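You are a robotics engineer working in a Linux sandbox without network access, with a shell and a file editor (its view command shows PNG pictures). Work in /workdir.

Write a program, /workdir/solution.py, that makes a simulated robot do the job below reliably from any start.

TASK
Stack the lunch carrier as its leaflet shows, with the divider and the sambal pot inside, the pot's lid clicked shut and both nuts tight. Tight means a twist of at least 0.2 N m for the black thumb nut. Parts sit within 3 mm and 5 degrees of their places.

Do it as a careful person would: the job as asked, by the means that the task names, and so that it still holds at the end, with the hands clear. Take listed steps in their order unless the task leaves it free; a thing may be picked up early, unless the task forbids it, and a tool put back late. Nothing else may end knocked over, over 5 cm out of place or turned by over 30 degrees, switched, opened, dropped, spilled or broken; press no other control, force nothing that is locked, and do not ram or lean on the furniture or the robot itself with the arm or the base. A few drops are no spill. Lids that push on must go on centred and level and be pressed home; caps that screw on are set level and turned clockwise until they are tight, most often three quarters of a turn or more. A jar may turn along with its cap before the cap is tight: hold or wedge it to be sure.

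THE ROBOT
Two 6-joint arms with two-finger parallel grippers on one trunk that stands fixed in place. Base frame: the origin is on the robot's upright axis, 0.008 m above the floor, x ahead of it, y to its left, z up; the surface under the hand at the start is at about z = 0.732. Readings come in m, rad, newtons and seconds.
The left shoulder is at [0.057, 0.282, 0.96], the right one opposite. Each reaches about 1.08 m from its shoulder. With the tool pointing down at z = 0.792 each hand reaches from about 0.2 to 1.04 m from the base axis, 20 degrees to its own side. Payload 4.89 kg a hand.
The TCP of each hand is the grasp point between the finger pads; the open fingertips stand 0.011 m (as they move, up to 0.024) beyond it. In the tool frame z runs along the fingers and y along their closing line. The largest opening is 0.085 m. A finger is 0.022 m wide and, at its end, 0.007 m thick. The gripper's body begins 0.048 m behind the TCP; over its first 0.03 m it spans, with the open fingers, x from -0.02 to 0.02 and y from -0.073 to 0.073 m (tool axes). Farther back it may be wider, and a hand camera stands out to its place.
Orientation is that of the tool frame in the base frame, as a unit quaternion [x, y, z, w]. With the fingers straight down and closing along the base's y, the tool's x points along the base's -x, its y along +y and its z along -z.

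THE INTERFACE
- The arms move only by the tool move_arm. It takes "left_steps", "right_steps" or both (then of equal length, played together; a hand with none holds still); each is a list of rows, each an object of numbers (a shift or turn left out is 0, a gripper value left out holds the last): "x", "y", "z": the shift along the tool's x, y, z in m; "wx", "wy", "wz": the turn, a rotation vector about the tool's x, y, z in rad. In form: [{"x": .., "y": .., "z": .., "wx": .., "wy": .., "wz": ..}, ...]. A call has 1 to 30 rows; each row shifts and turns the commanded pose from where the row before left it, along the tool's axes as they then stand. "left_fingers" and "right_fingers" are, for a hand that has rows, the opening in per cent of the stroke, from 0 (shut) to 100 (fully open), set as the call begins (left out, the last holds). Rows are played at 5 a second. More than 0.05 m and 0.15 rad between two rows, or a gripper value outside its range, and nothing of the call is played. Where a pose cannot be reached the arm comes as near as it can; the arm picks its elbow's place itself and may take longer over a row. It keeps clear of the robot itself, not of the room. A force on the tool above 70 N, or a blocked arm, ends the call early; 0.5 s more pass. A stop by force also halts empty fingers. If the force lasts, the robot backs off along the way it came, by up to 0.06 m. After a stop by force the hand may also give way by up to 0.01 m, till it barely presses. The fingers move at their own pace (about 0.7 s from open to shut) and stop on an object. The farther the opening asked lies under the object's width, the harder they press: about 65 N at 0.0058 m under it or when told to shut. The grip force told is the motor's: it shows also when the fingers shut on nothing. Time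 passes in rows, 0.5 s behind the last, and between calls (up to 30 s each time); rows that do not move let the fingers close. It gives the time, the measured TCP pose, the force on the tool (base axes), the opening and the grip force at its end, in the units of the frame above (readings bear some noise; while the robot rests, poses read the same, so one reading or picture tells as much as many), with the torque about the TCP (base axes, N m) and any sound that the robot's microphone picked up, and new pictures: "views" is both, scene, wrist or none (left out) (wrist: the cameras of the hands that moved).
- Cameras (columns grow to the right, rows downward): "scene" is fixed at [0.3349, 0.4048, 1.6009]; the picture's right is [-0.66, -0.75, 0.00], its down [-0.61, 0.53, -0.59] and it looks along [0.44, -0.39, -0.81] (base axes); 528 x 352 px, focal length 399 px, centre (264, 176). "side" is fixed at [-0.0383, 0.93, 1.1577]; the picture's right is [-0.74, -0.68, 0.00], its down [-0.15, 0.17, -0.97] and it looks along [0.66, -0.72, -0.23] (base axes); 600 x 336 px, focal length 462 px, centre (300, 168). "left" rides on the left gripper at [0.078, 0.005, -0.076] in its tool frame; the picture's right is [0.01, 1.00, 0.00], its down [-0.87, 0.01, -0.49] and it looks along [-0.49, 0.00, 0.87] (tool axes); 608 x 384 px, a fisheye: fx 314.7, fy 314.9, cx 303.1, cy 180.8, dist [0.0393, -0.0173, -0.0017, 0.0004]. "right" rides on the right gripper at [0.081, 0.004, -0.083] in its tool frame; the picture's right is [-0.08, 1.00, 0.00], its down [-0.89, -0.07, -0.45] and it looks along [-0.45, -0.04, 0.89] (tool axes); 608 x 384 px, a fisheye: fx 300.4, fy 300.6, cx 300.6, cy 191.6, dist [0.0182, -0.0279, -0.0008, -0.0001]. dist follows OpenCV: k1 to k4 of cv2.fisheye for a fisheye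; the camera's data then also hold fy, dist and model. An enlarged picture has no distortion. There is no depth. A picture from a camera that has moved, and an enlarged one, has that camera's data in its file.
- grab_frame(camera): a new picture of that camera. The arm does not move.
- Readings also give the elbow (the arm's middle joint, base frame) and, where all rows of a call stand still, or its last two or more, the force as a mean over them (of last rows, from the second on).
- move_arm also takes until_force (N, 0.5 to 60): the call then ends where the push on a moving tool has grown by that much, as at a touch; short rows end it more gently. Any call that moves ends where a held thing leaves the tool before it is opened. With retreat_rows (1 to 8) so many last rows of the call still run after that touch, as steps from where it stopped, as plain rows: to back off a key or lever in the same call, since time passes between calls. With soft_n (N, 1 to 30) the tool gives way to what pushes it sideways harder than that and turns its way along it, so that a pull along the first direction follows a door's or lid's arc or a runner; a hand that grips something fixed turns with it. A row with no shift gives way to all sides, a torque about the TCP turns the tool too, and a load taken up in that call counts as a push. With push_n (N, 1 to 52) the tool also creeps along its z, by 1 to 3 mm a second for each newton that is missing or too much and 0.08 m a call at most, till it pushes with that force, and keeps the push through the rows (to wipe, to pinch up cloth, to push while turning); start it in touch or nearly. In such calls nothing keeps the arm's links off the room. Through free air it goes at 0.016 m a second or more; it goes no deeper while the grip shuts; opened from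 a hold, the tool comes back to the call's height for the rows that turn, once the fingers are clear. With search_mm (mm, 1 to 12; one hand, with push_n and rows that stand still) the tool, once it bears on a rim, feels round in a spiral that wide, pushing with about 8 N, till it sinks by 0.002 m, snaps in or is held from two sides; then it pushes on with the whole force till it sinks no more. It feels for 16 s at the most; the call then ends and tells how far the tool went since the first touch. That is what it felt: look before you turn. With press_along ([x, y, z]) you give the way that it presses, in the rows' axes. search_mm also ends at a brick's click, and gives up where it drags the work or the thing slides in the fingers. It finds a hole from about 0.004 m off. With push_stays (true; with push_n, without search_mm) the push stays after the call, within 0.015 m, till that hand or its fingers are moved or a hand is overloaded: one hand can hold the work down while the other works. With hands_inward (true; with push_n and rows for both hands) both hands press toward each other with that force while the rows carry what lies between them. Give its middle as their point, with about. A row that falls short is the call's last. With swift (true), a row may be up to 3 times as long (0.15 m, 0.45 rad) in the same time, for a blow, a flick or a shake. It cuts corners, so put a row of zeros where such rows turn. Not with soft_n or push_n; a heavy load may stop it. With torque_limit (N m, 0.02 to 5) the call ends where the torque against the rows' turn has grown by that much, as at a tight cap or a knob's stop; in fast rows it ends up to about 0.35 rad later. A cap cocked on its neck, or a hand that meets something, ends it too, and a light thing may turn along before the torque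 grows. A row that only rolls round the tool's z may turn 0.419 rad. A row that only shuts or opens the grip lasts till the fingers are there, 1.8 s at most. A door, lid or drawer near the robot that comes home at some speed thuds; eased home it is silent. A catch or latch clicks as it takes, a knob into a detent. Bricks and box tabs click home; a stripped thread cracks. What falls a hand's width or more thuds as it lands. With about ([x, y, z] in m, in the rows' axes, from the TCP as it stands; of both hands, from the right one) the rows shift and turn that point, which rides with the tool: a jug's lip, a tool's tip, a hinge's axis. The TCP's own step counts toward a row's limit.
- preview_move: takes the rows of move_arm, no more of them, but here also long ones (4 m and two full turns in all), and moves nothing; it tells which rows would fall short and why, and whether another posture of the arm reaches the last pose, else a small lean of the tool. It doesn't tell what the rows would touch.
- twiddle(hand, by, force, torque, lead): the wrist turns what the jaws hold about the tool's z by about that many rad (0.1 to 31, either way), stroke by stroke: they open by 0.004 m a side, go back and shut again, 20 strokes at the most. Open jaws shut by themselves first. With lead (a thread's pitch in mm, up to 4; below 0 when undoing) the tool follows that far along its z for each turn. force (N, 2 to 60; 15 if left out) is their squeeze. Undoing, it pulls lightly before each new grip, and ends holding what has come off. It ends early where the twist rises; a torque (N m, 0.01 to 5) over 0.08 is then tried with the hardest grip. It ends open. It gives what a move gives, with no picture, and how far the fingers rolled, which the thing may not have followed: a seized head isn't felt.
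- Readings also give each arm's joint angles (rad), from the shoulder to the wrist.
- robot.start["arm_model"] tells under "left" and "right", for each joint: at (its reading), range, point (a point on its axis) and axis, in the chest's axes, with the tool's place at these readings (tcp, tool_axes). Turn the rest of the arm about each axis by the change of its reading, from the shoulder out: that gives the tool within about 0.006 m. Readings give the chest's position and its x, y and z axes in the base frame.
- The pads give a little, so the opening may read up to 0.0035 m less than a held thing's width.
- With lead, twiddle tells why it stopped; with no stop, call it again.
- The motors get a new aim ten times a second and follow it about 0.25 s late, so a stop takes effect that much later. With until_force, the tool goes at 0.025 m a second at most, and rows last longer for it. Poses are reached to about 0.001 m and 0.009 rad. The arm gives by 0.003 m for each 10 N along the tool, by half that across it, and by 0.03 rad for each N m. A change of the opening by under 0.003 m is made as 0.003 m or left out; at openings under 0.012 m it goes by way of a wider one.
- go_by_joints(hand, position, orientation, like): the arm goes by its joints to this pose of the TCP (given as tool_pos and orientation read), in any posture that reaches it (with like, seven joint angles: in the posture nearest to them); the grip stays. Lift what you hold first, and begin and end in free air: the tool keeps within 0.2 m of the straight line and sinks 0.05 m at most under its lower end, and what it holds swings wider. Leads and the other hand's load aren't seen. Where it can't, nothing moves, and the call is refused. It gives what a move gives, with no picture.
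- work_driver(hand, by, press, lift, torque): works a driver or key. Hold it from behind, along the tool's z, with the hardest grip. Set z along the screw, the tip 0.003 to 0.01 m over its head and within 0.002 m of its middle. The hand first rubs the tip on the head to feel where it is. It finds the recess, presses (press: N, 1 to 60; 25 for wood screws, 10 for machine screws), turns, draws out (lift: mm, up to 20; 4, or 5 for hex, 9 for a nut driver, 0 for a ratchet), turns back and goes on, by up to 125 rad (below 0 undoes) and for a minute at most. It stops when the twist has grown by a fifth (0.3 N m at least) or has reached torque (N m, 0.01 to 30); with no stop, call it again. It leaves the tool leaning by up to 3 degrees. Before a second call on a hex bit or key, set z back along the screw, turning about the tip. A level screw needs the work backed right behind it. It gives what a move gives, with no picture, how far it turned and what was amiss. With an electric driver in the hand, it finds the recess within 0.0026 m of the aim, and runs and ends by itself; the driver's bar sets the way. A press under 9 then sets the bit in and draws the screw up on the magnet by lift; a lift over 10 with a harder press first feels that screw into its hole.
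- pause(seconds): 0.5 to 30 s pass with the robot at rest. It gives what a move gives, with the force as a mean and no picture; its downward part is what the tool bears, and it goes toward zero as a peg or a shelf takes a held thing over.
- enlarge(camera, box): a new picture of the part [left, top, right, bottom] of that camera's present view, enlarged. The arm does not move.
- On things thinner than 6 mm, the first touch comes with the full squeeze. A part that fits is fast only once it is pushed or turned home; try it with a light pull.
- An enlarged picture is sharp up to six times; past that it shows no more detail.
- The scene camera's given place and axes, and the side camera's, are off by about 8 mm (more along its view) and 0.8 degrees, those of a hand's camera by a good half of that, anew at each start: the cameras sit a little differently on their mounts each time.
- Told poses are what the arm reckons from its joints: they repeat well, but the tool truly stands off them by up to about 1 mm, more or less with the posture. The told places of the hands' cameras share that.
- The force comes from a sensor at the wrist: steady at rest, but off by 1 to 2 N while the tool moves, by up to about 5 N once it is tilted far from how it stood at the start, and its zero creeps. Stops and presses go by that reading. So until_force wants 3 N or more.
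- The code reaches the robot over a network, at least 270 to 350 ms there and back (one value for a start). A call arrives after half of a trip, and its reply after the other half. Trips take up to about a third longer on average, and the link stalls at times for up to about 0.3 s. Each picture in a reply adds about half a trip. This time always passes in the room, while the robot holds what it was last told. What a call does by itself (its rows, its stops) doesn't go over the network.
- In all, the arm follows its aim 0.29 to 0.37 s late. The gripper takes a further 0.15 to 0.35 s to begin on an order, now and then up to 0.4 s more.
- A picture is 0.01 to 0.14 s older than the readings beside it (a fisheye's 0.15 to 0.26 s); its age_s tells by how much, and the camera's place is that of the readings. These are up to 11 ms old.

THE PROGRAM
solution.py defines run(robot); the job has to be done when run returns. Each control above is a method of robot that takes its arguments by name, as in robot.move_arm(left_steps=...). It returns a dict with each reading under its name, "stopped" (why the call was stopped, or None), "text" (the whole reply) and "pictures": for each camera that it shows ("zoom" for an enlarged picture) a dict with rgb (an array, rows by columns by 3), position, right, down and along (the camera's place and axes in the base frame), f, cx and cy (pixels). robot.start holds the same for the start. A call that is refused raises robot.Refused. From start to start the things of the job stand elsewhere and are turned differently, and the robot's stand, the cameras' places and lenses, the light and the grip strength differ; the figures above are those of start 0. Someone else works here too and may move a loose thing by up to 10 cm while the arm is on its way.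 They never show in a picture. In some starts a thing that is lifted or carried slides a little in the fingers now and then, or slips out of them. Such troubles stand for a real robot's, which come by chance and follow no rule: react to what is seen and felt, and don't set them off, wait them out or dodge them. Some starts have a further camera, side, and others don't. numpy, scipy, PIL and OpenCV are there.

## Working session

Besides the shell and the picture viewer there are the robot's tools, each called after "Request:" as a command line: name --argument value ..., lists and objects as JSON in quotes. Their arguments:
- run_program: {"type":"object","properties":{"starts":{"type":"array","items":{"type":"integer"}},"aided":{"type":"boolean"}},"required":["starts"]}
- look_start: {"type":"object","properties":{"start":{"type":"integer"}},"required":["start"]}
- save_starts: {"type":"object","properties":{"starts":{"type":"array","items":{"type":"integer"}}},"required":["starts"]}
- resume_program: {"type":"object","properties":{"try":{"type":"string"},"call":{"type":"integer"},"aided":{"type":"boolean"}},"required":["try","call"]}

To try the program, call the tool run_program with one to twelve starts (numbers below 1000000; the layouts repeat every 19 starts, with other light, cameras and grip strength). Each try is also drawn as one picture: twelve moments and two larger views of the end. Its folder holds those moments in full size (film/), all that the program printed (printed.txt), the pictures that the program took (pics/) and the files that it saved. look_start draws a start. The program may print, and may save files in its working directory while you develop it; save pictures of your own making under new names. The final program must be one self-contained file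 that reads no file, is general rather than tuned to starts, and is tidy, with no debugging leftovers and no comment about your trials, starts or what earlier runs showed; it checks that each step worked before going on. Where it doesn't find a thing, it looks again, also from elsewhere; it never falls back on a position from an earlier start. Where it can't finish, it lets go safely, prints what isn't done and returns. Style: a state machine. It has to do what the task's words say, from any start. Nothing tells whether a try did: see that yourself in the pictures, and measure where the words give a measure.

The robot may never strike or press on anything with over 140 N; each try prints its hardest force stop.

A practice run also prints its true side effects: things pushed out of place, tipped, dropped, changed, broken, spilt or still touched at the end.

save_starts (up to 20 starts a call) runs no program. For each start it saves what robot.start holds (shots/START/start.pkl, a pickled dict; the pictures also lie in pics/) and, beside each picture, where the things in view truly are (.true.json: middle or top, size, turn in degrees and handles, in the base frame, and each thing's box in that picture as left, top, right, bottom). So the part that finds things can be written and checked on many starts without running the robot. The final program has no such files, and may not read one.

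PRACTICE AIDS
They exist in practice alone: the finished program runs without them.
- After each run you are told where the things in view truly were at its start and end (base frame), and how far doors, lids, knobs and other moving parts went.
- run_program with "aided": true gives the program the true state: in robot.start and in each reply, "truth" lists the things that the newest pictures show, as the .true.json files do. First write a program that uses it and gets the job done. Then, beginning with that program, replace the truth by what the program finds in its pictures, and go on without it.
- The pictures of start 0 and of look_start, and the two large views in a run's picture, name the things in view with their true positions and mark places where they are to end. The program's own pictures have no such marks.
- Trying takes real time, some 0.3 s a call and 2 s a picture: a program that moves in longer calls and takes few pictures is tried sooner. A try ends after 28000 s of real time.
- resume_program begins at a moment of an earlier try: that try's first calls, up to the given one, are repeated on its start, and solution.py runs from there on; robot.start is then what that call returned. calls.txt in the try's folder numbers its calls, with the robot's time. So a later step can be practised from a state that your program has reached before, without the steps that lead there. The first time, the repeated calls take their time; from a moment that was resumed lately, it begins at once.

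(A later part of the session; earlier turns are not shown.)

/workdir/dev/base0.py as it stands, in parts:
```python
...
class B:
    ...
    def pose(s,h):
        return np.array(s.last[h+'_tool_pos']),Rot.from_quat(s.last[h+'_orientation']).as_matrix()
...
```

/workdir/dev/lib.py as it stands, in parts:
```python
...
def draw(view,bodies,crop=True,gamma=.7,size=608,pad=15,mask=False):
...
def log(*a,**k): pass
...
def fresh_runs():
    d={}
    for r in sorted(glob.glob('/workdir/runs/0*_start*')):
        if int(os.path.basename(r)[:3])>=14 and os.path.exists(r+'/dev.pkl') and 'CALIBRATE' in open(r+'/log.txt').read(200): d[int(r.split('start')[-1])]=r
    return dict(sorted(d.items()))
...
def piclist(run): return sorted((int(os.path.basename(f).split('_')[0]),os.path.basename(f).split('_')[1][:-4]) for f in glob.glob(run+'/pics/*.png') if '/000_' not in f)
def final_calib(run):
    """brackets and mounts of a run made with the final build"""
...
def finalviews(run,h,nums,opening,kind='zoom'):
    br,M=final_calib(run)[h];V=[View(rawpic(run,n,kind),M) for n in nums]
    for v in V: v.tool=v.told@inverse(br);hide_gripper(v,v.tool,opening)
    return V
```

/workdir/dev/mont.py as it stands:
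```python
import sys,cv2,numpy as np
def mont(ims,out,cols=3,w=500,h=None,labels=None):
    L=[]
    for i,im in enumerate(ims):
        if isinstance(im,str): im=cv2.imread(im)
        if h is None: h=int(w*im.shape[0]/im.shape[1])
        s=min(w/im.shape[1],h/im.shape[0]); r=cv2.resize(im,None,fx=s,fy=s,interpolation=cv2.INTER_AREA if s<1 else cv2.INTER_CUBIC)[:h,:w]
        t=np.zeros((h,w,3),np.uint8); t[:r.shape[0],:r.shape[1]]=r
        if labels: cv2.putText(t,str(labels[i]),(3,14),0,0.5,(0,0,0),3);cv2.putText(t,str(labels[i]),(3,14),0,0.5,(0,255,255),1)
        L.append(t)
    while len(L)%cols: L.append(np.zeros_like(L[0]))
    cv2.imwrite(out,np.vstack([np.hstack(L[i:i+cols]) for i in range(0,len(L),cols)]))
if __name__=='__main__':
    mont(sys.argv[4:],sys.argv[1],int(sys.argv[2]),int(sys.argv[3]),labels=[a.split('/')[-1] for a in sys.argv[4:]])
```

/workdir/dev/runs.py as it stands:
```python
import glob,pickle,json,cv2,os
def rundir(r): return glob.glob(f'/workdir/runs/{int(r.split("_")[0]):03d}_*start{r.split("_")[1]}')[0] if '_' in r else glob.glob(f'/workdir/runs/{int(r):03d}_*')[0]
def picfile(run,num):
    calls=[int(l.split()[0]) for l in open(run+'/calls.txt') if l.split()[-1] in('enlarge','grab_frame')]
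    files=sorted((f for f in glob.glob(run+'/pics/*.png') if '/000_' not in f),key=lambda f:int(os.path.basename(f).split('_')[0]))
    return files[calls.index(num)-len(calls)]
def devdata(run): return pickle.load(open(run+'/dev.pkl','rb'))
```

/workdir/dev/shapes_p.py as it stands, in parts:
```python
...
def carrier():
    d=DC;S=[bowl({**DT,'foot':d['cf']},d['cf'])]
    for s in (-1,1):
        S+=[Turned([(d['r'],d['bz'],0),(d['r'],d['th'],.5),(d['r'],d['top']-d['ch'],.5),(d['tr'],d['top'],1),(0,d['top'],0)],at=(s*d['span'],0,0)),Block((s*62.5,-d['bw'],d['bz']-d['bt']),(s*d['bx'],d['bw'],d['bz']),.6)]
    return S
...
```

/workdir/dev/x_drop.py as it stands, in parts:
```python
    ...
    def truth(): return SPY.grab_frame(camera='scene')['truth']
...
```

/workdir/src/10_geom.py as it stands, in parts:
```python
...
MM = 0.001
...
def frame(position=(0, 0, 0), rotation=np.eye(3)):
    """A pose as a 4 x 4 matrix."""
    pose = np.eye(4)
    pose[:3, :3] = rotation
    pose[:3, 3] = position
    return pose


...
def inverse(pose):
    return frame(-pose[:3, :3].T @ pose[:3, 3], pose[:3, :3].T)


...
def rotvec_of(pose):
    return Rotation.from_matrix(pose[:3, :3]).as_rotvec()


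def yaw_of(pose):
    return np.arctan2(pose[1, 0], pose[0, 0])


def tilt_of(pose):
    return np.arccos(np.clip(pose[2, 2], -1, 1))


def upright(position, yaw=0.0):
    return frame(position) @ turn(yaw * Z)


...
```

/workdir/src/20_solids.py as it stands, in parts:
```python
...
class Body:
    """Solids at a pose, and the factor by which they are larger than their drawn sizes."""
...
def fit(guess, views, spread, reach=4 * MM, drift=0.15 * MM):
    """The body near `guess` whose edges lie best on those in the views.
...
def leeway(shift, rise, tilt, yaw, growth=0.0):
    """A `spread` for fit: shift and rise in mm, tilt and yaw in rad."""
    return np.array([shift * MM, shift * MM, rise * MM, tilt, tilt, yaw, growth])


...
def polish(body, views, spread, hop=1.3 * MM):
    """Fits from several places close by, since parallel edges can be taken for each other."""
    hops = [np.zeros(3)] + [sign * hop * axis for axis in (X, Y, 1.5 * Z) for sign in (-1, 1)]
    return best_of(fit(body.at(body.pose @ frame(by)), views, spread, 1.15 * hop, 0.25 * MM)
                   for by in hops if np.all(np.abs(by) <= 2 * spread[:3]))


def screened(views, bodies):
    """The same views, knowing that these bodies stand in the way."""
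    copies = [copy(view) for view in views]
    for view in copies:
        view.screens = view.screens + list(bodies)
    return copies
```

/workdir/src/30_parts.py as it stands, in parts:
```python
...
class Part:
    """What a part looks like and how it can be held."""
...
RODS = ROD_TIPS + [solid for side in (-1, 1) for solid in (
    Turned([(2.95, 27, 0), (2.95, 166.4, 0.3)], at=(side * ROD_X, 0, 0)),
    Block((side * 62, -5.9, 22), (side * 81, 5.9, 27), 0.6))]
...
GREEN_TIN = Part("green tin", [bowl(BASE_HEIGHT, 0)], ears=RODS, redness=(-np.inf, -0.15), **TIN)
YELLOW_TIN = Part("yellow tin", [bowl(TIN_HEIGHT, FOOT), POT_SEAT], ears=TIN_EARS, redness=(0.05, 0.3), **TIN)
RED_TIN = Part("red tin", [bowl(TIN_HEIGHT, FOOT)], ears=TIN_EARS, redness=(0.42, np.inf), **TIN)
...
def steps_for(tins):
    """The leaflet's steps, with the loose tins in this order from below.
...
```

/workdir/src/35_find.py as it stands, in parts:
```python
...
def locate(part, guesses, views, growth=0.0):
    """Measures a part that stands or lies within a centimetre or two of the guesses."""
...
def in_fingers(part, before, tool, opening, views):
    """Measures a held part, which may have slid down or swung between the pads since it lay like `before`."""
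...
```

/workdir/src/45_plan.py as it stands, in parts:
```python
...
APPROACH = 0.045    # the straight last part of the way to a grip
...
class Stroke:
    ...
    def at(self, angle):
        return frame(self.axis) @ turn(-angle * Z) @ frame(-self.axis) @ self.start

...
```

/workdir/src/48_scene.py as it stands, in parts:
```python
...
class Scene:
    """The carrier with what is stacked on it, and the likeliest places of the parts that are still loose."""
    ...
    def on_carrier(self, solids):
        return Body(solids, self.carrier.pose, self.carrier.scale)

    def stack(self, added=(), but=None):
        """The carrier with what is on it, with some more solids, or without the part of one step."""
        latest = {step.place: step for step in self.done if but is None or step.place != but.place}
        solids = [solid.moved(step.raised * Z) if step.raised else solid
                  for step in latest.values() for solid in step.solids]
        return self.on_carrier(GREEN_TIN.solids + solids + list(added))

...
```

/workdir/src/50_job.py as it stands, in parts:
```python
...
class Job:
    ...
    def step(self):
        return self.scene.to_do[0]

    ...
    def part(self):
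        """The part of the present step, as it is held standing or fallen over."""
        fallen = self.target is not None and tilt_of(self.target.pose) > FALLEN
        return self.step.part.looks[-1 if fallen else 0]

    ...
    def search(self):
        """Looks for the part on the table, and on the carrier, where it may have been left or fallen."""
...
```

View /tmp/v/a.png

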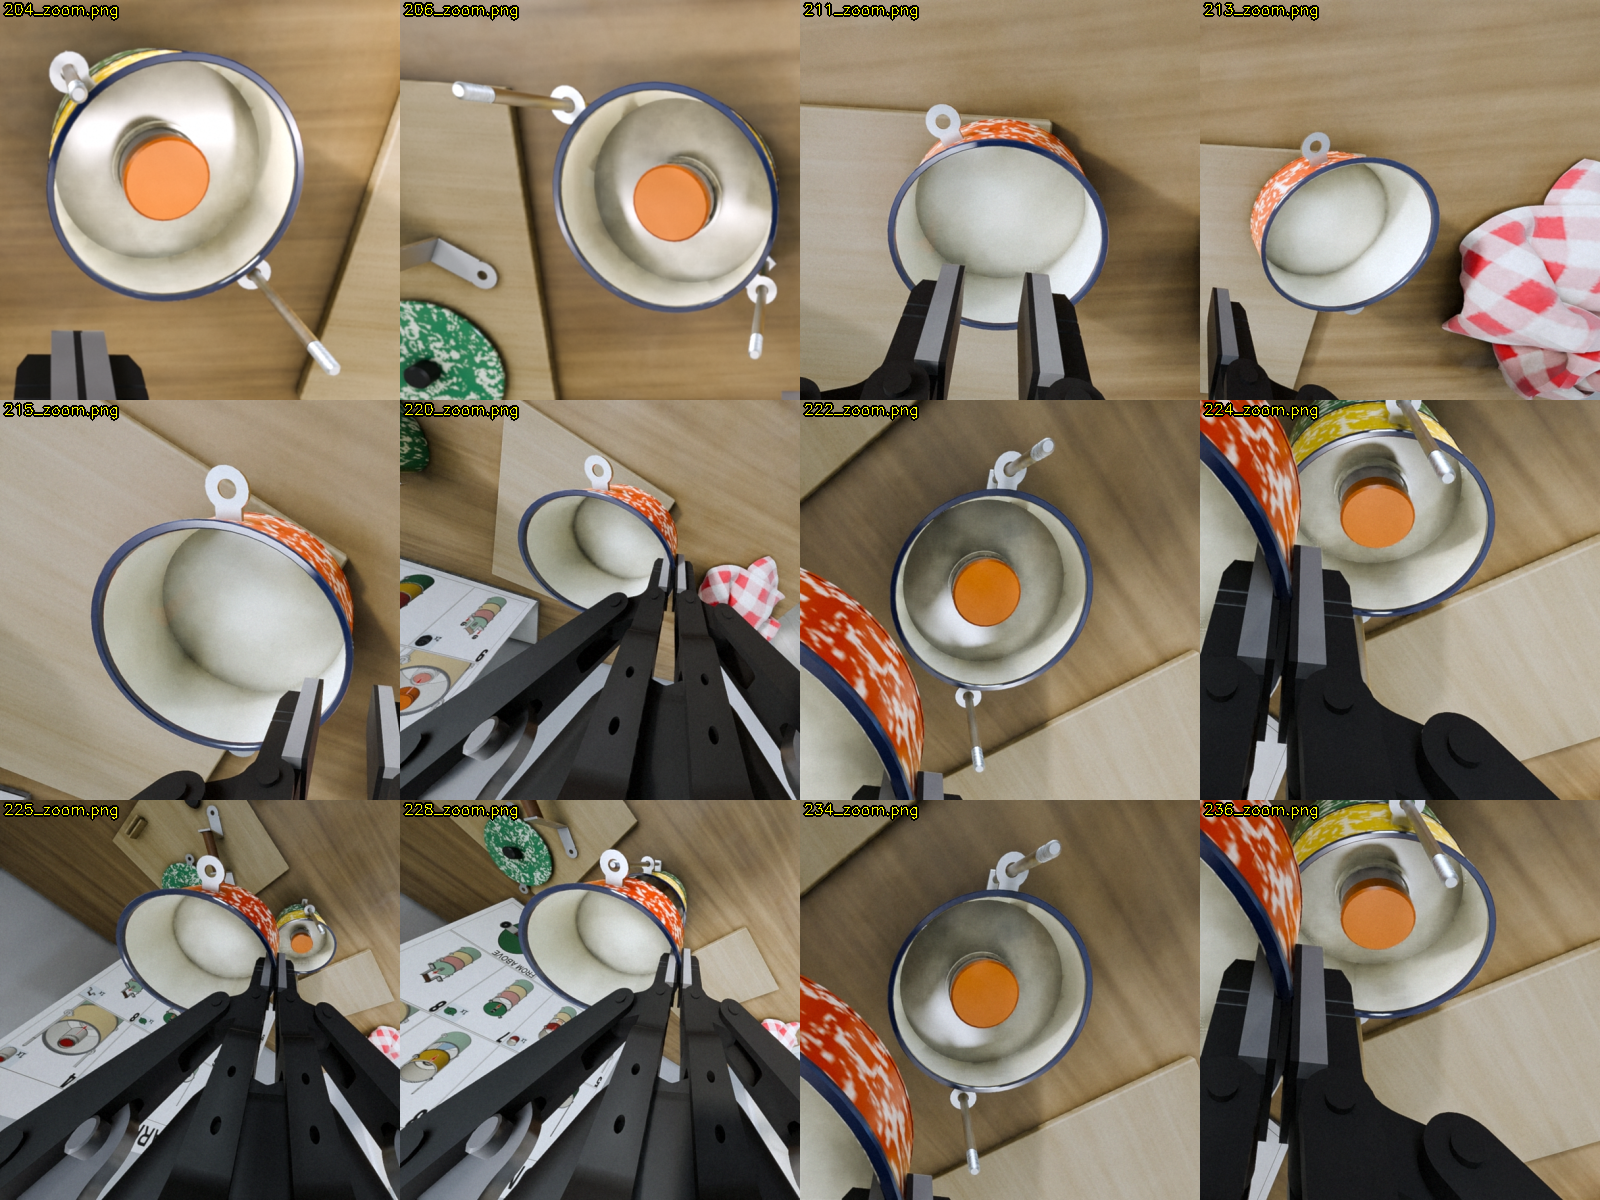

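```bash
cd /workdir && . dev/env; sed -n '/^def draw/,/^def /p' dev/lib.py | head -30; python - <<'E'
import json
T=json.load(open('dev/truth.json'));print(json.dumps(T['10'])[:1800] if isinstance(T,dict) else T[10])
E
cat src/20_solids.py | sed -n '/^class Body/,$p'
```

```text
def draw(view,bodies,crop=True,gamma=.7,size=608,pad=15,mask=False):
    im=(255*(view.rgb[...,::-1]/255)**gamma).astype(np.uint8)
    if mask: im[view.free==0,2]=160
    P=[b.outline(view)[1] for b in bodies]; lo=np.zeros(2);hi=view.size-1.
    if crop and sum(map(len,P)): A=np.vstack(P);lo=A.min(0)-pad;hi=A.max(0)+pad
    k=size/max(hi-lo)
    im=cv2.warpAffine(im,np.array([[k,0,-k*lo[0]],[0,k,-k*lo[1]]]),(size,size),flags=cv2.INTER_CUBIC)
    for px,c in zip(P,[(0,255,0),(255,0,255),(0,0,255),(255,255,0)]*5):
        for p in (px-lo)*k: cv2.circle(im,(int(p[0]*16),int(p[1]*16)),10,c,-1,cv2.LINE_AA,4)
    return im
def sharp(b,views,w=.2e-3):
{"green tin": {"centre": [0.748, -0.045, 0.826], "size": [0.15, 0.118, 0.17], "yaw": 53.0, "tilt": 0, "foot_top_z": [0.741, 0.911]}, "blue divider": {"centre": [0.917, -0.368, 0.77], "size": [0.003, 0.107, 0.04], "yaw": 81.0, "tilt": 0, "foot_top_z": [0.75, 0.79]}, "yellow tin": {"centre": [0.853, 0.222, 0.777], "size": [0.156, 0.118, 0.054], "yaw": -147.0, "tilt": 0, "foot_top_z": [0.751, 0.804]}, "sambal pot": {"centre": [0.652, -0.139, 0.755], "size": [0.039, 0.039, 0.029], "yaw": 109.0, "tilt": 0, "foot_top_z": [0.741, 0.769]}, "red tin": {"centre": [0.665, 0.284, 0.777], "size": [0.156, 0.118, 0.054], "yaw": -151.0, "tilt": 0, "foot_top_z": [0.751, 0.804]}, "green lid": {"centre": [0.92, -0.25, 0.762], "size": [0.156, 0.118, 0.024], "yaw": 40.0, "tilt": 0, "foot_top_z": [0.75, 0.774]}, "carrying handle": {"centre": [0.805, -0.264, 0.776], "size": [0.16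, 0.021, 0.052], "yaw": -114.0, "tilt": 0, "foot_top_z": [0.75, 0.802]}, "orange lid": {"centre": [0.758, -0.257, 0.756], "size": [0.042, 0.042, 0.011], "yaw": 118.0, "tilt": 0, "foot_top_z": [0.75, 0.761]}, "nut0": {"centre": [0.68, -0.318, 0.748], "size": [0.026, 0.026, 0.014], "yaw": 74.0, "tilt": 0, "foot_top_z": [0.741, 0.755]}, "nut1": {"centre": [0.793, -0.359, 0.757], "size": [0.026, 0.026, 0.014], "yaw": -91.0, "tilt": 0, "foot_top_z": [0.75, 0.764]}, "tin board": {"centre": [0.762, 0.212, 0.746], "size": [0.212, 0.301, 0.01], "yaw": -87.0, "tilt": 0, "foot_top_z": [0.741, 0.751]}, "lid board": {"centre": [0.846, -0.292, 0.752], "size": [0.259, 0.268, 0.022], "yaw": -85.0, "tilt": 0, "foot_top_z": [0.741, 0.763]}}
class Body:
    """Solids at a pose, and the factor by which they are larger than their drawn sizes."""

    def __init__(self, solids, pose, scale=1.0):
        self.solids, self.pose, self.scale = solids, pose, scale
        self.match = self.evidence = 0.0

    @property
    def position(self):
        return self.pose[:3, 3]

    def point(self, local):
        return apply(self.pose, np.asarray(local, float) * MM * self.scale)

    def local(self, points):
        return apply(inverse(self.pose), points) / (MM * self.scale)

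    def corners(self):
        return self.point(np.vstack([solid.corners() for solid in self.solids]))

    def cloud(self):
        return self.point(np.vstack([solid.cloud() for solid in self.solids]))

    def at(self, pose):
        return Body(self.solids, pose, self.scale)

    def covers(self, points, eye):
        points, eye = self.local(points), self.local(eye)
        return np.any([solid.covers(points, eye) for solid in self.solids], axis=0)

    def outline(self, view):
        """The edges that a view can see: points in space, their pixels, normals in the picture and weights."""
        rows = np.vstack([solid.edges(self.local(view.eye)) for solid in self.solids])
        points = self.point(rows[:, :3])
        pixels = view.project(points)
        seen = view.shows(pixels)
        for body in [self] + view.screens:
            seen &= ~body.covers(points, view.eye)
        along = unit(view.project(self.point(rows[:, :3] + 0.1 * rows[:, 3:6])) - pixels)
        return points[seen], pixels[seen], (along[:, ::-1] * [1, -1])[seen], rows[seen, 6]


# ---------------------------------------------------------------- fitting solids to pictures

def edge_marks(view, pixels, normals, reach, keep=5):
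    """The strongest colour edges within `reach` pixels along each normal: their offsets and strengths."""
    step = max(0.75, reach / 22)
    offsets = np.arange(-np.ceil(reach / step) - 2, np.ceil(reach / step) + 3) * step
    line = pixels[:, None] + offsets[:, None] * normals[:, None]
    along = (normals[:, ::-1] * [1, -1])[:, None]
    colours = np.mean([view.sample(line + k * along) for k in (-2.4, -1.2, 0, 1.2, 2.4)], axis=0)
    change = np.linalg.norm(colours[:, 2:] - colours[:, :-2], axis=2) / (0.4 + colours[:, 1:-1, 0] / 80)
    left, middle, right = change[:, :-2], change[:, 1:-1], change[:, 2:]
    peak = np.where((middle > left) & (middle >= right) & view.shows(line[:, 2:-2], 1), middle, 0)
    place = offsets[2:-2] + step * np.clip((right - left) / (2 * (2 * middle - left - right) + 1e-9), -0.5, 0.5)
    best = np.argsort(-peak, axis=1)[:, :keep]
    peak = np.maximum(np.take_along_axis(peak, best, 1) - 1.0, 0)
    return np.take_along_axis(place, best, 1), peak / (peak + 4.0)


def edge_equations(body, views, reach):
    """Per edge point: how it moves with the pose, the scale and each view's drift, and the edges near it (m)."""
    slopes, offsets, strengths, weights, grain = [], [], [], [], []
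    for index, view in enumerate(views):
        points, pixels, normals, weight = body.outline(view)
        if len(points) < 8:
            continue
        push = np.column_stack([np.sum((view.project(points + 1e-4 * axis) - pixels) * normals, axis=1) / 1e-4
                                for axis in body.pose[:3, :3].T])
        pixel = 1 / np.linalg.norm(push, axis=1)
        push, lever = unit(push), apply(inverse(body.pose), points)
        drift = np.zeros((len(points), 2 * len(views)))
        drift[:, 2 * index:2 * index + 2] = normals
        offset, strength = edge_marks(view, pixels, normals, max(reach / np.median(pixel), 3))
        slopes.append(np.column_stack([push, np.cross(lever, push), np.sum(lever * push, axis=1), drift]))
        offsets.append(offset * pixel[:, None])
        strengths.append(strength)
        weights.append(weight)
        grain.append(pixel)
    return [np.concatenate(rows) for rows in (slopes, offsets, strengths, weights, grain)] if slopes else None


def fit(guess, views, spread, reach=4 * MM, drift=0.15 * MM):
    """The body near `guess` whose edges lie best on those in the views.

    `spread` tells how far it may be expected to shift, turn (its own axes) and grow; `match` of the result is
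    the share of its edges that were found, `evidence` their amount."""
    body = guess.at(guess.pose)
    stiffness = 1 / (np.r_[spread, np.full(2 * len(views), drift)] + 1e-7) ** 2
    state = np.zeros(len(stiffness))
    for width in np.geomspace(reach, 0.7 * MM, 4):
        equations = edge_equations(body, views, width + 0.5 * MM)
        if equations is None:
            body.match = 0.0
            break
        slopes, offsets, strengths, weights, grain = equations
        finest = np.maximum(0.5 * grain, 0.15 * MM)
        move = np.r_[np.zeros(7), state[7:]]
        state[7:] = 0
        for share in (0.7, 0.6, 0.5, 0.4, 0.33, 0.27, 0.22):
            blur = np.maximum(share * width, finest)
            pull = strengths * np.exp(-0.5 * ((offsets - (slopes @ move)[:, None]) / blur[:, None]) ** 2)
            total = pull.sum(axis=1) + 1e-9
            trust = weights * total / (total + 0.3) / (2 * blur) ** 2
            move = np.linalg.solve((slopes.T * trust) @ slopes + np.diag(stiffness),
                                   (slopes.T * trust) @ (np.sum(pull * offsets, axis=1) / total) - stiffness * state)
        state += move
        body.pose, body.scale = body.pose @ twist(move), body.scale * (1 + move[6])
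        near = np.exp(-0.5 * ((offsets - (slopes @ move)[:, None]) / (1.5 * finest[:, None])) ** 2)
        body.match = np.average(np.max(near * np.minimum(2 * strengths, 1), axis=1), weights=weights)
        body.evidence = body.match * weights.sum()
    return body


def leeway(shift, rise, tilt, yaw, growth=0.0):
    """A `spread` for fit: shift and rise in mm, tilt and yaw in rad."""
    return np.array([shift * MM, shift * MM, rise * MM, tilt, tilt, yaw, growth])


def best_of(bodies):
    return max(bodies, key=lambda body: body.match)


def polish(body, views, spread, hop=1.3 * MM):
    """Fits from several places close by, since parallel edges can be taken for each other."""
    hops = [np.zeros(3)] + [sign * hop * axis for axis in (X, Y, 1.5 * Z) for sign in (-1, 1)]
    return best_of(fit(body.at(body.pose @ frame(by)), views, spread, 1.15 * hop, 0.25 * MM)
                   for by in hops if np.all(np.abs(by) <= 2 * spread[:3]))


def screened(views, bodies):
    """The same views, knowing that these bodies stand in the way."""
    copies = [copy(view) for view in views]
    for view in copies:
        view.screens = view.screens + list(bodies)
    return copies
```

```bash
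cd /workdir && . dev/env; cat > /tmp/t105.py <<'E'
from lib import *
np.set_printoptions(precision=2,suppress=True,linewidth=150)
run='runs/025_start105'
def six(p): return np.r_[p[:3,3]/MM,np.degrees(rotvec_of(p))]
print([p for p in piclist(run) if p[0]<60])
br,M=final_calib(run)['left'];print('mount',six(M),six(final_calib(run)['right'][1]))
V=finalviews(run,'left',[211,213],.0185)
g=Body(RED_TIN.solids,upright((.665,.284,.751)),.925)
for z in (.74,.75,.76):
    g.pose[2,3]=z
    b=locate(RED_TIN,[g],V,0.02);print(b.match,b.scale,b.position/MM,np.degrees(yaw_of(b.pose)),np.degrees(tilt_of(b.pose)))
pickle.dump((b.pose,b.scale),open('/tmp/b105.pkl','wb'))
E
python /tmp/t105.py
```

```text
[(3, 'left'), (6, 'left'), (8, 'left'), (11, 'left'), (12, 'zoom'), (14, 'zoom'), (17, 'zoom'), (20, 'zoom'), (22, 'zoom'), (26, 'right'), (28, 'right'), (31, 'right'), (33, 'right'), (34, 'zoom'), (37, 'zoom'), (39, 'zoom'), (42, 'zoom'), (44, 'zoom'), (47, 'zoom'), (49, 'zoom'), (51, 'zoom'), (54, 'zoom'), (58, 'zoom')]
mount [-3.67 -2.07  6.61  0.34 -0.55 -0.38] [ 0.35  5.13  4.25 -0.5   0.06  0.3 ]
0.7691298452434736 0.9266047157599319 [665.05 284.06 749.54] 29.327353468699265 2.2588727439225506e-06
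0.7687412324061831 0.9262023462332568 [665.   284.04 749.64] 29.329809717594358 0.0
0.768473526584742 0.9258887895892218 [664.96 284.01 749.71] 29.32959703893882 8.537736462515939e-07
```

```bash
cd /workdir && . dev/env; cat > /tmp/t105.py <<'E'
from lib import *
np.set_printoptions(precision=2,suppress=True,linewidth=150)
run='runs/025_start105'
def six(p): return np.r_[p[:3,3]/MM,np.degrees(rotvec_of(p))]
whole = Part("carrier", GREEN_TIN.core, GREEN_TIN.cues, RODS)
C=finalviews(run,'right',[47,49,51,54],.0855)
car=locate(whole,[Body(GREEN_TIN.solids,upright((.748,-.045,.741)),.93)],C,.03)
print('carrier',car.match,car.scale,six(car.pose));s=car.scale
car=Body(GREEN_TIN.solids,car.pose,s)
V=finalviews(run,'left',[211,213],.0185)
b=locate(RED_TIN,[Body(RED_TIN.solids,upright((.665,.284,.751)),s)],V);print('tin',b.match,six(b.pose))
v=finalviews(run,'left',[215],.0185);up=np.abs(b.pose[2,:3])
near=fit(b,v,np.r_[(2-1.7*up)*MM,.02*up,0],2.5*MM);print('near',near.match,six(near.pose))
grip=near.pose@inverse(b.pose)@v[0].tool@frame(APPROACH*Z)
load=near.at(inverse(grip)@near.pose);print('load',six(inverse(load.pose)))
ims=[]
sc=Scene();sc.carrier=car;sc.done=sc.to_do[:4];sc.to_do=sc.to_do[4:];step=sc.to_do[0]
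def ml(n):
    global load
    v=finalviews(run,'left',[n],.002);t=v[0].tool
    h=in_fingers(RED_TIN,load.at(t@load.pose),t,.002,v)
    print(n,'load',h.match,six(inverse(t@load.pose)@h.pose),'world',six(h.pose))
    f=fit(h,v,leeway(3,3,.06,.04),1.5*MM);print('    free',f.match,six(inverse(h.pose)@f.pose))
    load=h.at(inverse(t)@h.pose);return h,v
ml(220)
for a,b_,c,d in [(222,224,225,228),(234,236,237,240)]:
    CV=finalviews(run,'left',[a,b_],.002);CV=[screened([v],[load.at(v.tool@load.pose)])[0] for v in CV]
    st=fit(sc.stack(),CV,leeway(4,1.5,0,.04),5*MM);st=polish(st,CV,leeway(2,1,0,.02));print('stack',st.match,six(st.pose));sc.carrier=sc.carrier.at(st.pose)
    ml(c);h,v=ml(d)
    others=[sc.on_carrier([x for x in sc.stack().solids if x not in step.host])]
    vs=screened(screened(v,[h])+CV,others);host=polish(sc.on_carrier(step.host),vs,leeway(1.5,1,0,.01));print('host',host.match,six(host.pose))
    if not ims: ims=[draw(vs[0],[host,h],size=800),draw(vs[1],[host],size=800)]
cv2.imwrite('/tmp/v/a.png',np.hstack(ims))
E
python /tmp/t105.py
```

```text
carrier 0.660156417097933 0.9248584617040342 [747.24 -45.95 740.78  -0.     0.    53.14]
tin 0.768472922943692 [664.87 283.95 749.95  -0.    -0.    29.33]
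near 0.795412103271963 [664.67 284.24 750.3   -0.    -0.    29.28]
load [  -0.46   57.12   57.67   -0.28 -179.92   -0.16]
220 load 0.8280502073431834 [-0.75  2.73 -1.43  1.75  0.15 -0.72] world [663.57 285.57 793.76   1.32   0.51  29.08]
    free 0.8262507937136152 [-0.05  0.03  0.    0.02  0.01 -0.01]
stack 0.6097362841629244 [747.21 -46.26 739.82  -0.     0.    52.79]
225 load 0.6247879939802352 [-0.62  0.36  1.4   0.31  0.33  3.39] world [ 797.32 -150.79  915.67    0.16    0.38   56.  ]
    free 0.6208909360537616 [ 0.08  0.01  0.   -0.   -0.03  0.  ]
228 load 0.5783955718355013 [ 0.03 -0.01 -0.02 -0.    0.05  0.06] world [746.39 -46.5  884.17   0.41   0.61  56.09]
    free 0.5784971167018297 [ 0.01 -0.03 -0.03 -0.02  0.    0.02]
host 0.6612743846105914 [747.47 -45.68 740.76  -0.     0.    52.85]
stack 0.6124197889293379 [747.32 -46.33 740.27  -0.     0.    52.79]
237 load 0.6197045356599005 [ 0.07  0.01  0.03  0.02 -0.11 -0.13] world [ 798.02 -150.36  915.82   -0.06    0.05   57.2 ]
    free 0.6169599791418108 [ 0.01  0.03  0.03  0.03 -0.01 -0.11]
240 load 0.5806885772021261 [-0.04 -0.05 -0.01 -0.05  0.09  0.08] world [747.52 -46.73 883.99  -0.16   0.12  57.3 ]
    free 0.5795739768074859 [-0.01 -0.06 -0.05 -0.04  0.01  0.03]
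host 0.6594471436830953 [747.49 -45.68 741.11  -0.     0.    52.87]
```

View /tmp/v/a.png

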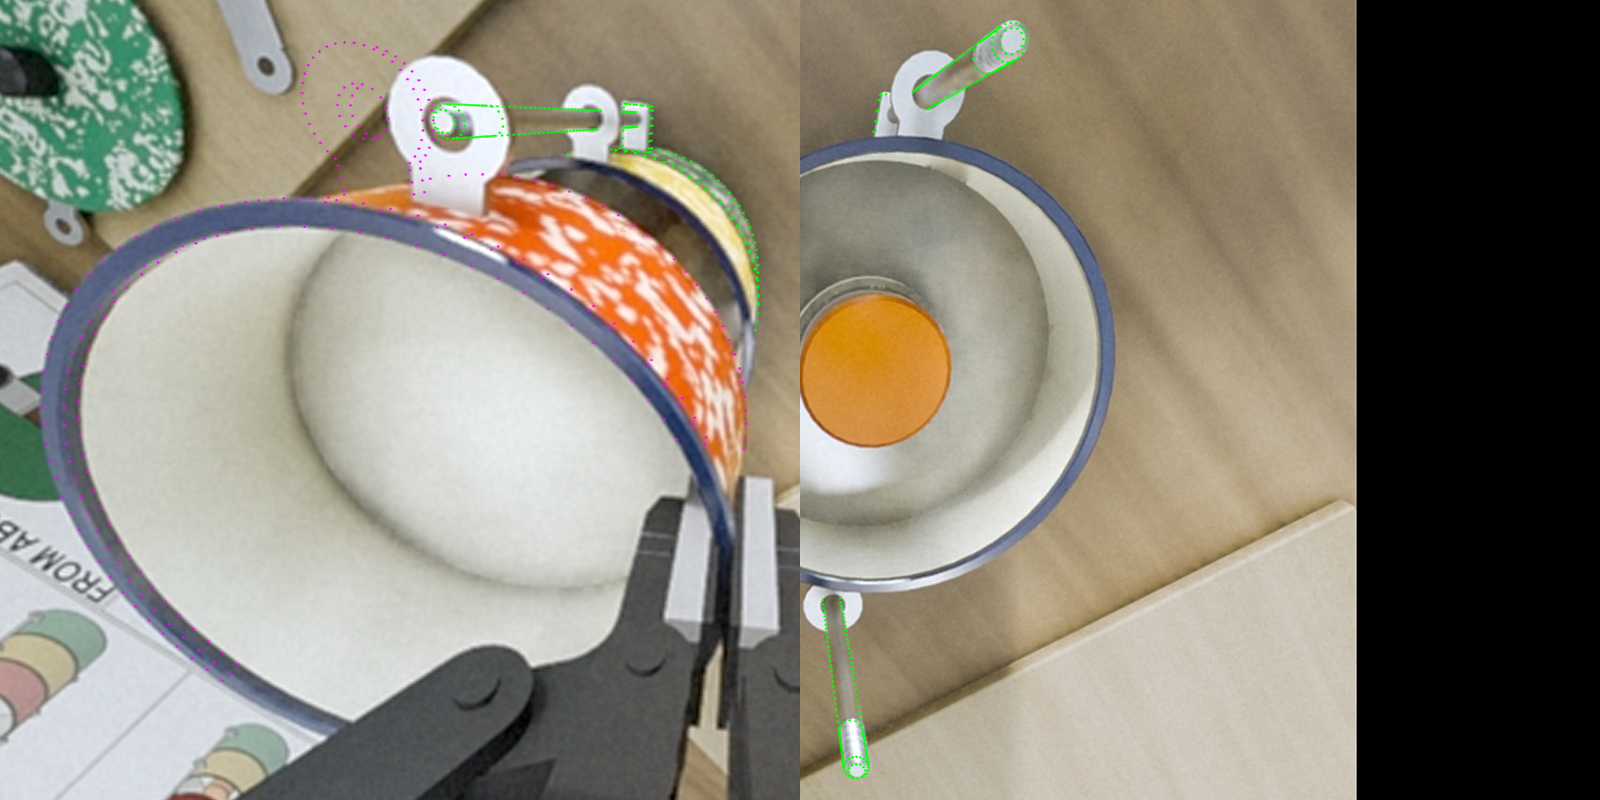

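```bash
cd /workdir && . dev/env; sed -n '/^def fresh_runs/,/^def piclist/p' dev/lib.py | head -40; cat dev/t_load.py | head -40; cat > /tmp/sl.py <<'E'
from lib import *
np.set_printoptions(precision=1,suppress=True,linewidth=150)
def six(p): return np.r_[p[:3,3]/MM,np.degrees(rotvec_of(p))]
for r in fresh_runs():
    D=devdata(r)
    if r==fresh_runs()[0]: print(D.keys(),[ (k,type(v)) for k,v in D['notes'][5].items()])
    break
E
python /tmp/sl.py
```

```text
def fresh_runs():
    d={}
    for r in sorted(glob.glob('/workdir/runs/0*_start*')):
        if int(os.path.basename(r)[:3])>=14 and os.path.exists(r+'/dev.pkl') and 'CALIBRATE' in open(r+'/log.txt').read(200): d[int(r.split('start')[-1])]=r
    return dict(sorted(d.items()))
def rawpic(run,n,kind='zoom'):
    f=glob.glob(f'{run}/pics/{n:03d}_{kind}.png')[0];p=json.load(open(f[:-3]+'json'));p['rgb']=cv2.imread(f)[...,::-1];return p
def piclist(run): return sorted((int(os.path.basename(f).split('_')[0]),os.path.basename(f).split('_')[1][:-4]) for f in glob.glob(run+'/pics/*.png') if '/000_' not in f)
"""t_load.py RUN_START... : replay in-hand fits; prints the pose in the tool relative to the first one"""
exec(open('/workdir/dev/lib.py').read())
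S=leaflet();import os
for a in sys.argv[1:]:
    run=rundir(a);N=devdata(run)['notes'];cur=None
    for i,n in enumerate(N):
        if n['tag']=='near': cur=None
        if n['tag']!='load' or n['step']==0 or str(n['step']) not in os.environ.get('STEPS','12345678'): continue
        part=S[n['step']].part;V=noteviews(run,n);tool=V[0].tool
        if cur is None:
            near=N[i-1];cur=inverse(shifted(tool,-APPROACH*Z))@near['pose'];first=None;print(f'\n{a} {part.name:10}',end='')
        held=in_fingers(part,Body(part.solids,tool@cur,n['scale']),tool,V[0].opening,V)
        cur=inverse(tool)@held.pose
        if first is None: first=cur;d=six(inverse(n['pose'])@held.pose)
        else: d=six(inverse(first)@cur)
        print(f' |{i} {held.match:.2f}',' '.join(f'{x:.1f}' for x in d[:3]),' '.join(f'{x:.0f}' for x in d[3:]),end='')Traceback (most recent call last):
  File "/tmp/sl.py", line 5, in <module>
    D=devdata(r)
  File "/workdir/dev/runs.py", line 7, in devdata
    def devdata(run): return pickle.load(open(run+'/dev.pkl','rb'))
                                              ~~~^~~~~~~~~~~
TypeError: unsupported operand type(s) for +: 'int' and 'str'
```

```bash
cd /workdir && . dev/env; cat dev/harness.py | head -70; cat > /tmp/sl.py <<'E'
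from lib import *
np.set_printoptions(precision=1,suppress=True,linewidth=150)
S=steps_for([YELLOW_TIN,RED_TIN])
for k,r in fresh_runs().items():
    N=devdata(r)['notes']
    for i,n in enumerate(N):
        if n['tag'] in('load','inspect') and 'twist_of' in n:
            d=n['twist_of'];d=six(d) if np.shape(d)==(4,4) else np.array(d)
            first=N[i-1]['tag']=='near'
            if np.abs(d[:3]).max()>(4 if first else 2) or np.abs(d[3:]).max()>3 or n['match']<.6: print(k,i,S[n['step']].part.name,n['tag'],'first'*first,round(n['match'],2),d)
E
python /tmp/sl.py
```

```text
# ================= dev harness
import pickle, base64, time, traceback
np.set_printoptions(precision=2, suppress=True, linewidth=220)
LOG = open('log.txt', 'w'); NOTES = []; STATES = {}
def six(T): return np.r_[T[:3, 3], rotvec_of(T)] * 1e3
def fmt(a): return f'{a:.2f}' if isinstance(a, (float, np.floating)) else str(a)
def log(*a): LOG.write(f'[{SPY.n} {SPY.t:.0f}s] ' + ' '.join(map(fmt, a)) + '\n'); LOG.flush()
def note(tag, body, views, twist_of=None, **kw):
    if twist_of is not None: kw['d'] = six(twist_of)
    NOTES.append(dict(tag=tag, call=SPY.n, pose=body.pose, scale=body.scale, match=body.match, step=len(JOB.scene.done),
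                      views=[(v.number, v.pose, getattr(v, 'record', None), body.outline(v)[1].astype(np.float32)) for v in views]))
    log(f'N{len(NOTES) - 1}', tag, 'm', float(body.match), body.position * 1e3, 'yaw', np.degrees(yaw_of(body.pose)), 'tilt', np.degrees(tilt_of(body.pose)), f'sc {body.scale:.4f}' if tag == 'carrier' else '', *[f'{k}={fmt(v)}' for k, v in kw.items()])
class Spy:
    def __init__(s, robot): s.r = robot; s.start = dict(robot.start); s.Refused = robot.Refused; s.n = 0; s.t = 0; s.pics = {}
    def __getattr__(s, name):
        def call(**kw):
            s.n += 1
            try: o = getattr(s.r, name)(**kw)
            except s.Refused as e: log('REFUSED', name, e); raise
            s.t = o.get('time', s.t)
            for p in (o.get('pictures') or {}).values(): p['number'] = s.n
            if name not in ('enlarge', 'grab_frame'):
                hs = [h for h in ('left', 'right') if h + '_steps' in kw or kw.get('hand') == h]
                extra = {k: v for k, v in o.items() if not k.startswith(('left', 'right', 'chest')) and k not in ('text', 'time', 'pictures', 'truth') and v}
                log('   .', name, {k: (len(v) if k.endswith('steps') else round(v, 2) if isinstance(v, float) else v) for k, v in kw.items()},
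                    *[f"{np.array(o[h + '_tool_pos']) * 1e3} F{o[h + '_force']} T{o[h + '_wrist_torque']} o{o[h + '_opening'] * 1e3:.1f} g{o[h + '_grasp_force']}" for h in hs if h + '_force' in o], str(extra or '')[:260])
                TEXT.write(f"--- {s.n}\n{o['text']}\n"); TEXT.flush()
            if o.get('truth'): TRUTH[s.n] = o['truth']
            if HOOK: HOOK(name, kw, o)
            return o
        return call
TEXT = open('text.txt', 'w'); TRUTH = {}
def snapshot(job, state):
    sc = job.scene; B = lambda b: None if b is None else (b.pose, b.scale, b.match)
    return dict(state=state.name, done=len(sc.done), carrier=B(sc.carrier), leaflet=B(sc.leaflet), seat=job.seat, raised=[s.raised for s in sc.done], who=[s.hand for s in sc.done + sc.to_do], target=B(job.target), stroke=None if job.stroke is None else (job.stroke.start, job.stroke.axis, job.stroke.angle, job.stroke.lean), hold=job.hold,
                guesses={p.name: [B(b) for b in bs] for p, bs in sc.guesses.items()},
                hands={n: dict(mount=h.mount, bracket=h.bracket, load=B(h.load), lens={k: v for k, v in h.lens.items() if k != 'rgb'}) for n, h in job.hands.items()},
                arm_model=SPY.start['arm_model'])
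def enter(job, state):
    log('=====', state.name, job.scene.to_do[0].part.name if job.scene.to_do else '', f'cpu {time.process_time():.0f}')
    STATES.setdefault(SPY.n, snapshot(job, state))
    if STOP and STOP(job, state): raise StopIteration
def restore(S):
    SPY.start['arm_model'] = S['arm_model']
    SPY.start.update({k: v for k, v in SPY.pause(seconds=0.5).items() if k != 'pictures'})
    SPY.start['pictures'] = {n: dict(h['lens'], rgb=np.zeros((384, 608, 3), np.uint8)) for n, h in S['hands'].items()}
    job = Job(SPY); sc = job.scene; steps = sc.to_do
    for s, r in zip(steps, S.get('raised', [])): s.raised = r
    for s, r in zip(steps, S.get('who', [])): s.hand = r
    job.stroke, job.hold = (Stroke(*S['stroke']) if S.get('stroke') else None), S.get('hold')
    sc.done, sc.to_do = steps[:S['done']], steps[S['done']:]
    def B(solids, b):
        if b is None: return None
        r = Body(solids, b[0], b[1]); r.match = b[2]; return r
    sc.carrier = B(GREEN_TIN.solids, S['carrier']); job.seat = S["seat"]; sc.leaflet = B(LEAFLET.solids, S.get("leaflet"))
    sc.guesses = {p: [B(p.solids, b) for b in S['guesses'].get(p.name, [])] for p in LARGE_FIRST}
    for n, h in S['hands'].items():
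        H = job.hands[n]; H.mount, H.bracket = h['mount'], h['bracket']; H.load = B(job.step.part.solids, h['load']) if h['load'] else None
    if sc.to_do:
        job.target = B(job.step.part.solids, S.get('target'))
        if S['state'] == 'PICK': job.target = sc.guesses[job.step.part][0]
    return job, State[S['state']]
HOOK = None; RESUME = None; STOP = None; EXPERIMENT = None
def run(robot):
    global SPY, JOB
    SPY = Spy(robot)
    try:
        if RESUME:
```

```bash
cd /workdir && . dev/env; cat > /tmp/sl.py <<'E'
from lib import *
import re
np.set_printoptions(precision=1,suppress=True,linewidth=150)
for k,r in fresh_runs().items():
    part='';prev=''
    for l in open(r+'/log.txt'):
        m=re.search(r'===== (\w+) (.*) cpu',l)
        if m: st,part=m.groups()
        m=re.search(r'N(\d+) (\w+) m ([\d.]+)',l)
        if m:
            d=re.search(r' d=\[(.*?)\]',l)
            if m.group(2) in('load','inspect') and d:
                d=np.array(d.group(1).split(),float);first=prev=='near'
                if np.abs(d[:3]).max()>(4 if first else 2) or np.abs(d[3:]).max()>50 or float(m.group(3))<.55: print(os.path.basename(r),m.group(1),st,part,m.group(2),'first'*first,m.group(3),d)
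            prev=m.group(2)
E
python /tmp/sl.py | cut -c1-150 | grep -v "^02[01]\|^019" | head -70
```

```text
014_start0 7 INSPECT divider inspect  0.61 [ 0.  -0.4 -2.2  0.9 -0.4 -0. ]
014_start0 59 ALIGN red tin load  0.78 [ 0.6 -0.4 -2.6 -8.1  3.5  5.7]
014_start1 12 INSPECT divider inspect  0.55 [ 0.1  2.4 -0.5  3.  -1.4 -0.1]
014_start1 13 INSPECT divider load  0.98 [-2.4 -0.   0.4 -0.7 -0.   4.3]
014_start1 20 INSPECT divider inspect  0.51 [ 0.2  1.  -0.4  6.  -2.8  0.3]
014_start1 36 INSPECT divider inspect  0.52 [ 0.4  0.1 -0.5  2.  -7.7  1.1]
014_start1 44 INSPECT divider inspect  0.52 [ 0.   2.7  0.1 -4.  -0.  -0. ]
014_start1 47 ALIGN divider load  0.79 [-4.2 -0.6  0.7 -5.  -0.1  0. ]
014_start3 16 PICK yellow tin load first 0.67 [ 3.5 -0.5 -1.7 28.7 -8.9 74.8]
014_start8 75 ALIGN handle load  0.75 [  0.9  -0.   -2.1  -4.3 -18.4  -7. ]
014_start18 5 INSPECT divider load  0.84 [-2.5  0.4  1.2  5.6 -0.  -3.4]
018_start20 4 INSPECT divider inspect  0.58 [ 0.  -1.5 -2.4 -5.9 -0.   0. ]
018_start20 49 ALIGN red tin load  0.74 [ -4.2  -0.1   0.3  -3.9  14.6 -61.4]
018_start21 15 PICK yellow tin load first 0.76 [ 0.  -0.9 -0.4 53.8 -4.3  3.9]
018_start21 47 PICK red tin load first 0.79 [  0.5   0.   -1.5 -52.5   4.6  -8.6]
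018_start22 59 ALIGN green lid load  0.65 [ -0.2  -0.5   0.2  -2.    3.1 -59.7]
018_start30 12 INSPECT divider inspect  0.91 [ 0.   1.8 -2.3 62.  -0.   0. ]
018_start30 63 ALIGN red tin load  0.71 [ -3.8   0.   -0.4  -7.9   7.2 -60. ]
018_start32 4 INSPECT divider inspect  0.54 [ 0.  -0.5 -3.8 41.3 -0.  -0. ]
017_start37 4 INSPECT divider inspect  0.68 [ 0.   2.2 -0.1  0.9 -0.  -0. ]
017_start37 15 PICK yellow tin load first 0.69 [ -0.1  -0.8  -1.1 -56.1   4.3  -0.3]
017_start37 60 ALIGN green lid load  0.64 [-0.5  0.6  2.1 17.7 20.9 -1.1]
022_start43 47 PICK red tin load first 0.70 [ 0.5 -1.3 -0.1 52.1  0.1 11. ]
022_start47 4 INSPECT divider inspect  0.63 [ 0.   0.3 -2.3  3.2 -0.   0. ]
022_start47 53 ALIGN red tin load  0.73 [ -2.5   0.7  -1.2   1.2  10.8 -41.1]
022_start48 4 INSPECT divider inspect  0.80 [ 0.  -0.1 -2.4  1.4 -0.   0. ]
022_start48 17 ALIGN yellow tin load  0.67 [-2.8  0.3  1.1 -9.2  8.4 42.4]
022_start48 38 ALIGN orange lid load  0.54 [-0.4 -0.1 -0.2 -1.2 -3.6  0.2]
022_start48 69 ALIGN handle load  0.80 [-0.2  1.1 -0.5 73.3  0.6  0.4]
022_start50 30 PICK sambal pot load first 0.47 [ 0.2  0.2  0.2  1.9 -5.7 -1.1]
022_start52 77 PICK thumb nut load first 0.52 [ 0.   0.8  0.1  3.9  0.8 -0. ]
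022_start56 70 ALIGN handle load  0.75 [  0.9   0.2  -2.1   2.5 -15.8   0.9]
023_start57 13 INSPECT divider inspect  0.85 [ 0.   1.7 -2.6 57.3 -0.   0. ]
023_start57 27 ALIGN yellow tin load  0.68 [  4.4  -0.1  -2.8 -10.6 -11.5  68. ]
023_start58 52 LIFT red tin load first 0.75 [-0.   0.4  1.9 65.8 -1.  -2. ]
023_start58 74 ALIGN handle load  0.76 [ -0.   -1.2  -0.4 -60.9  -3.6  -1.9]
024_start64 19 LIFT yellow tin load first 0.44 [ 6.7  4.9 -0.6 90.4 -7.6 59.6]
024_start64 22 LIFT yellow tin load first 0.45 [ 7.   4.7 -1.  94.7 -8.6 62.6]
024_start64 24 ALIGN yellow tin load  0.59 [  -7.2   -2.5    2.9  -56.6   -3.2 -120.3]
024_start64 25 ALIGN yellow tin load  0.65 [ -1.8  -0.9  -3.   14.2   7.2 -21.8]
023_start68 25 ALIGN yellow tin load  0.70 [ -2.9   0.2   0.3  -1.4   1.3 -44.3]
023_start68 57 ALIGN red tin load  0.72 [ -3.5   0.3   0.3  -4.7   2.  -55.1]
023_start72 5 INSPECT divider inspect  0.57 [ 0.   2.3 -4.4 66.1 -0.  -0. ]
023_start74 60 ALIGN green lid load  0.37 [  1.3  -0.6  -2.  -12.  -46.9  12.7]
023_start75 16 LIFT yellow tin load first 0.69 [ -0.7  -0.5  -0.8 -62.7   4.6  16.7]
023_start75 48 LIFT red tin load first 0.76 [ -0.    0.4  -1.4 -53.1   1.9  -8.1]
023_start75 70 ALIGN handle load  0.75 [  1.1  -0.9   0.9 -71.3  -8.5   6.9]
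024_start77 74 LIFT red tin load first 0.65 [ -0.2  -0.8  -1.1 -32.4 -13.1  97.5]
024_start77 84 LIFT green lid load first 0.65 [ -0.    0.    5.2   1.  -12.3 -37.2]
024_start87 8 INSPECT divider inspect  0.80 [-0.   2.4 -2.8 70.6  0.   0. ]
024_start87 21 ALIGN yellow tin load  0.71 [ 1.2  0.4 -4.8 -1.4 -3.  26.7]
024_start94 16 LIFT yellow tin load first 0.69 [ -0.3  -0.7  -0.3 -50.5   3.2   8.9]
024_start113 75 ALIGN handle load  0.77 [ 0.2  1.1 -0.9 85.8  1.8 -8.8]
```

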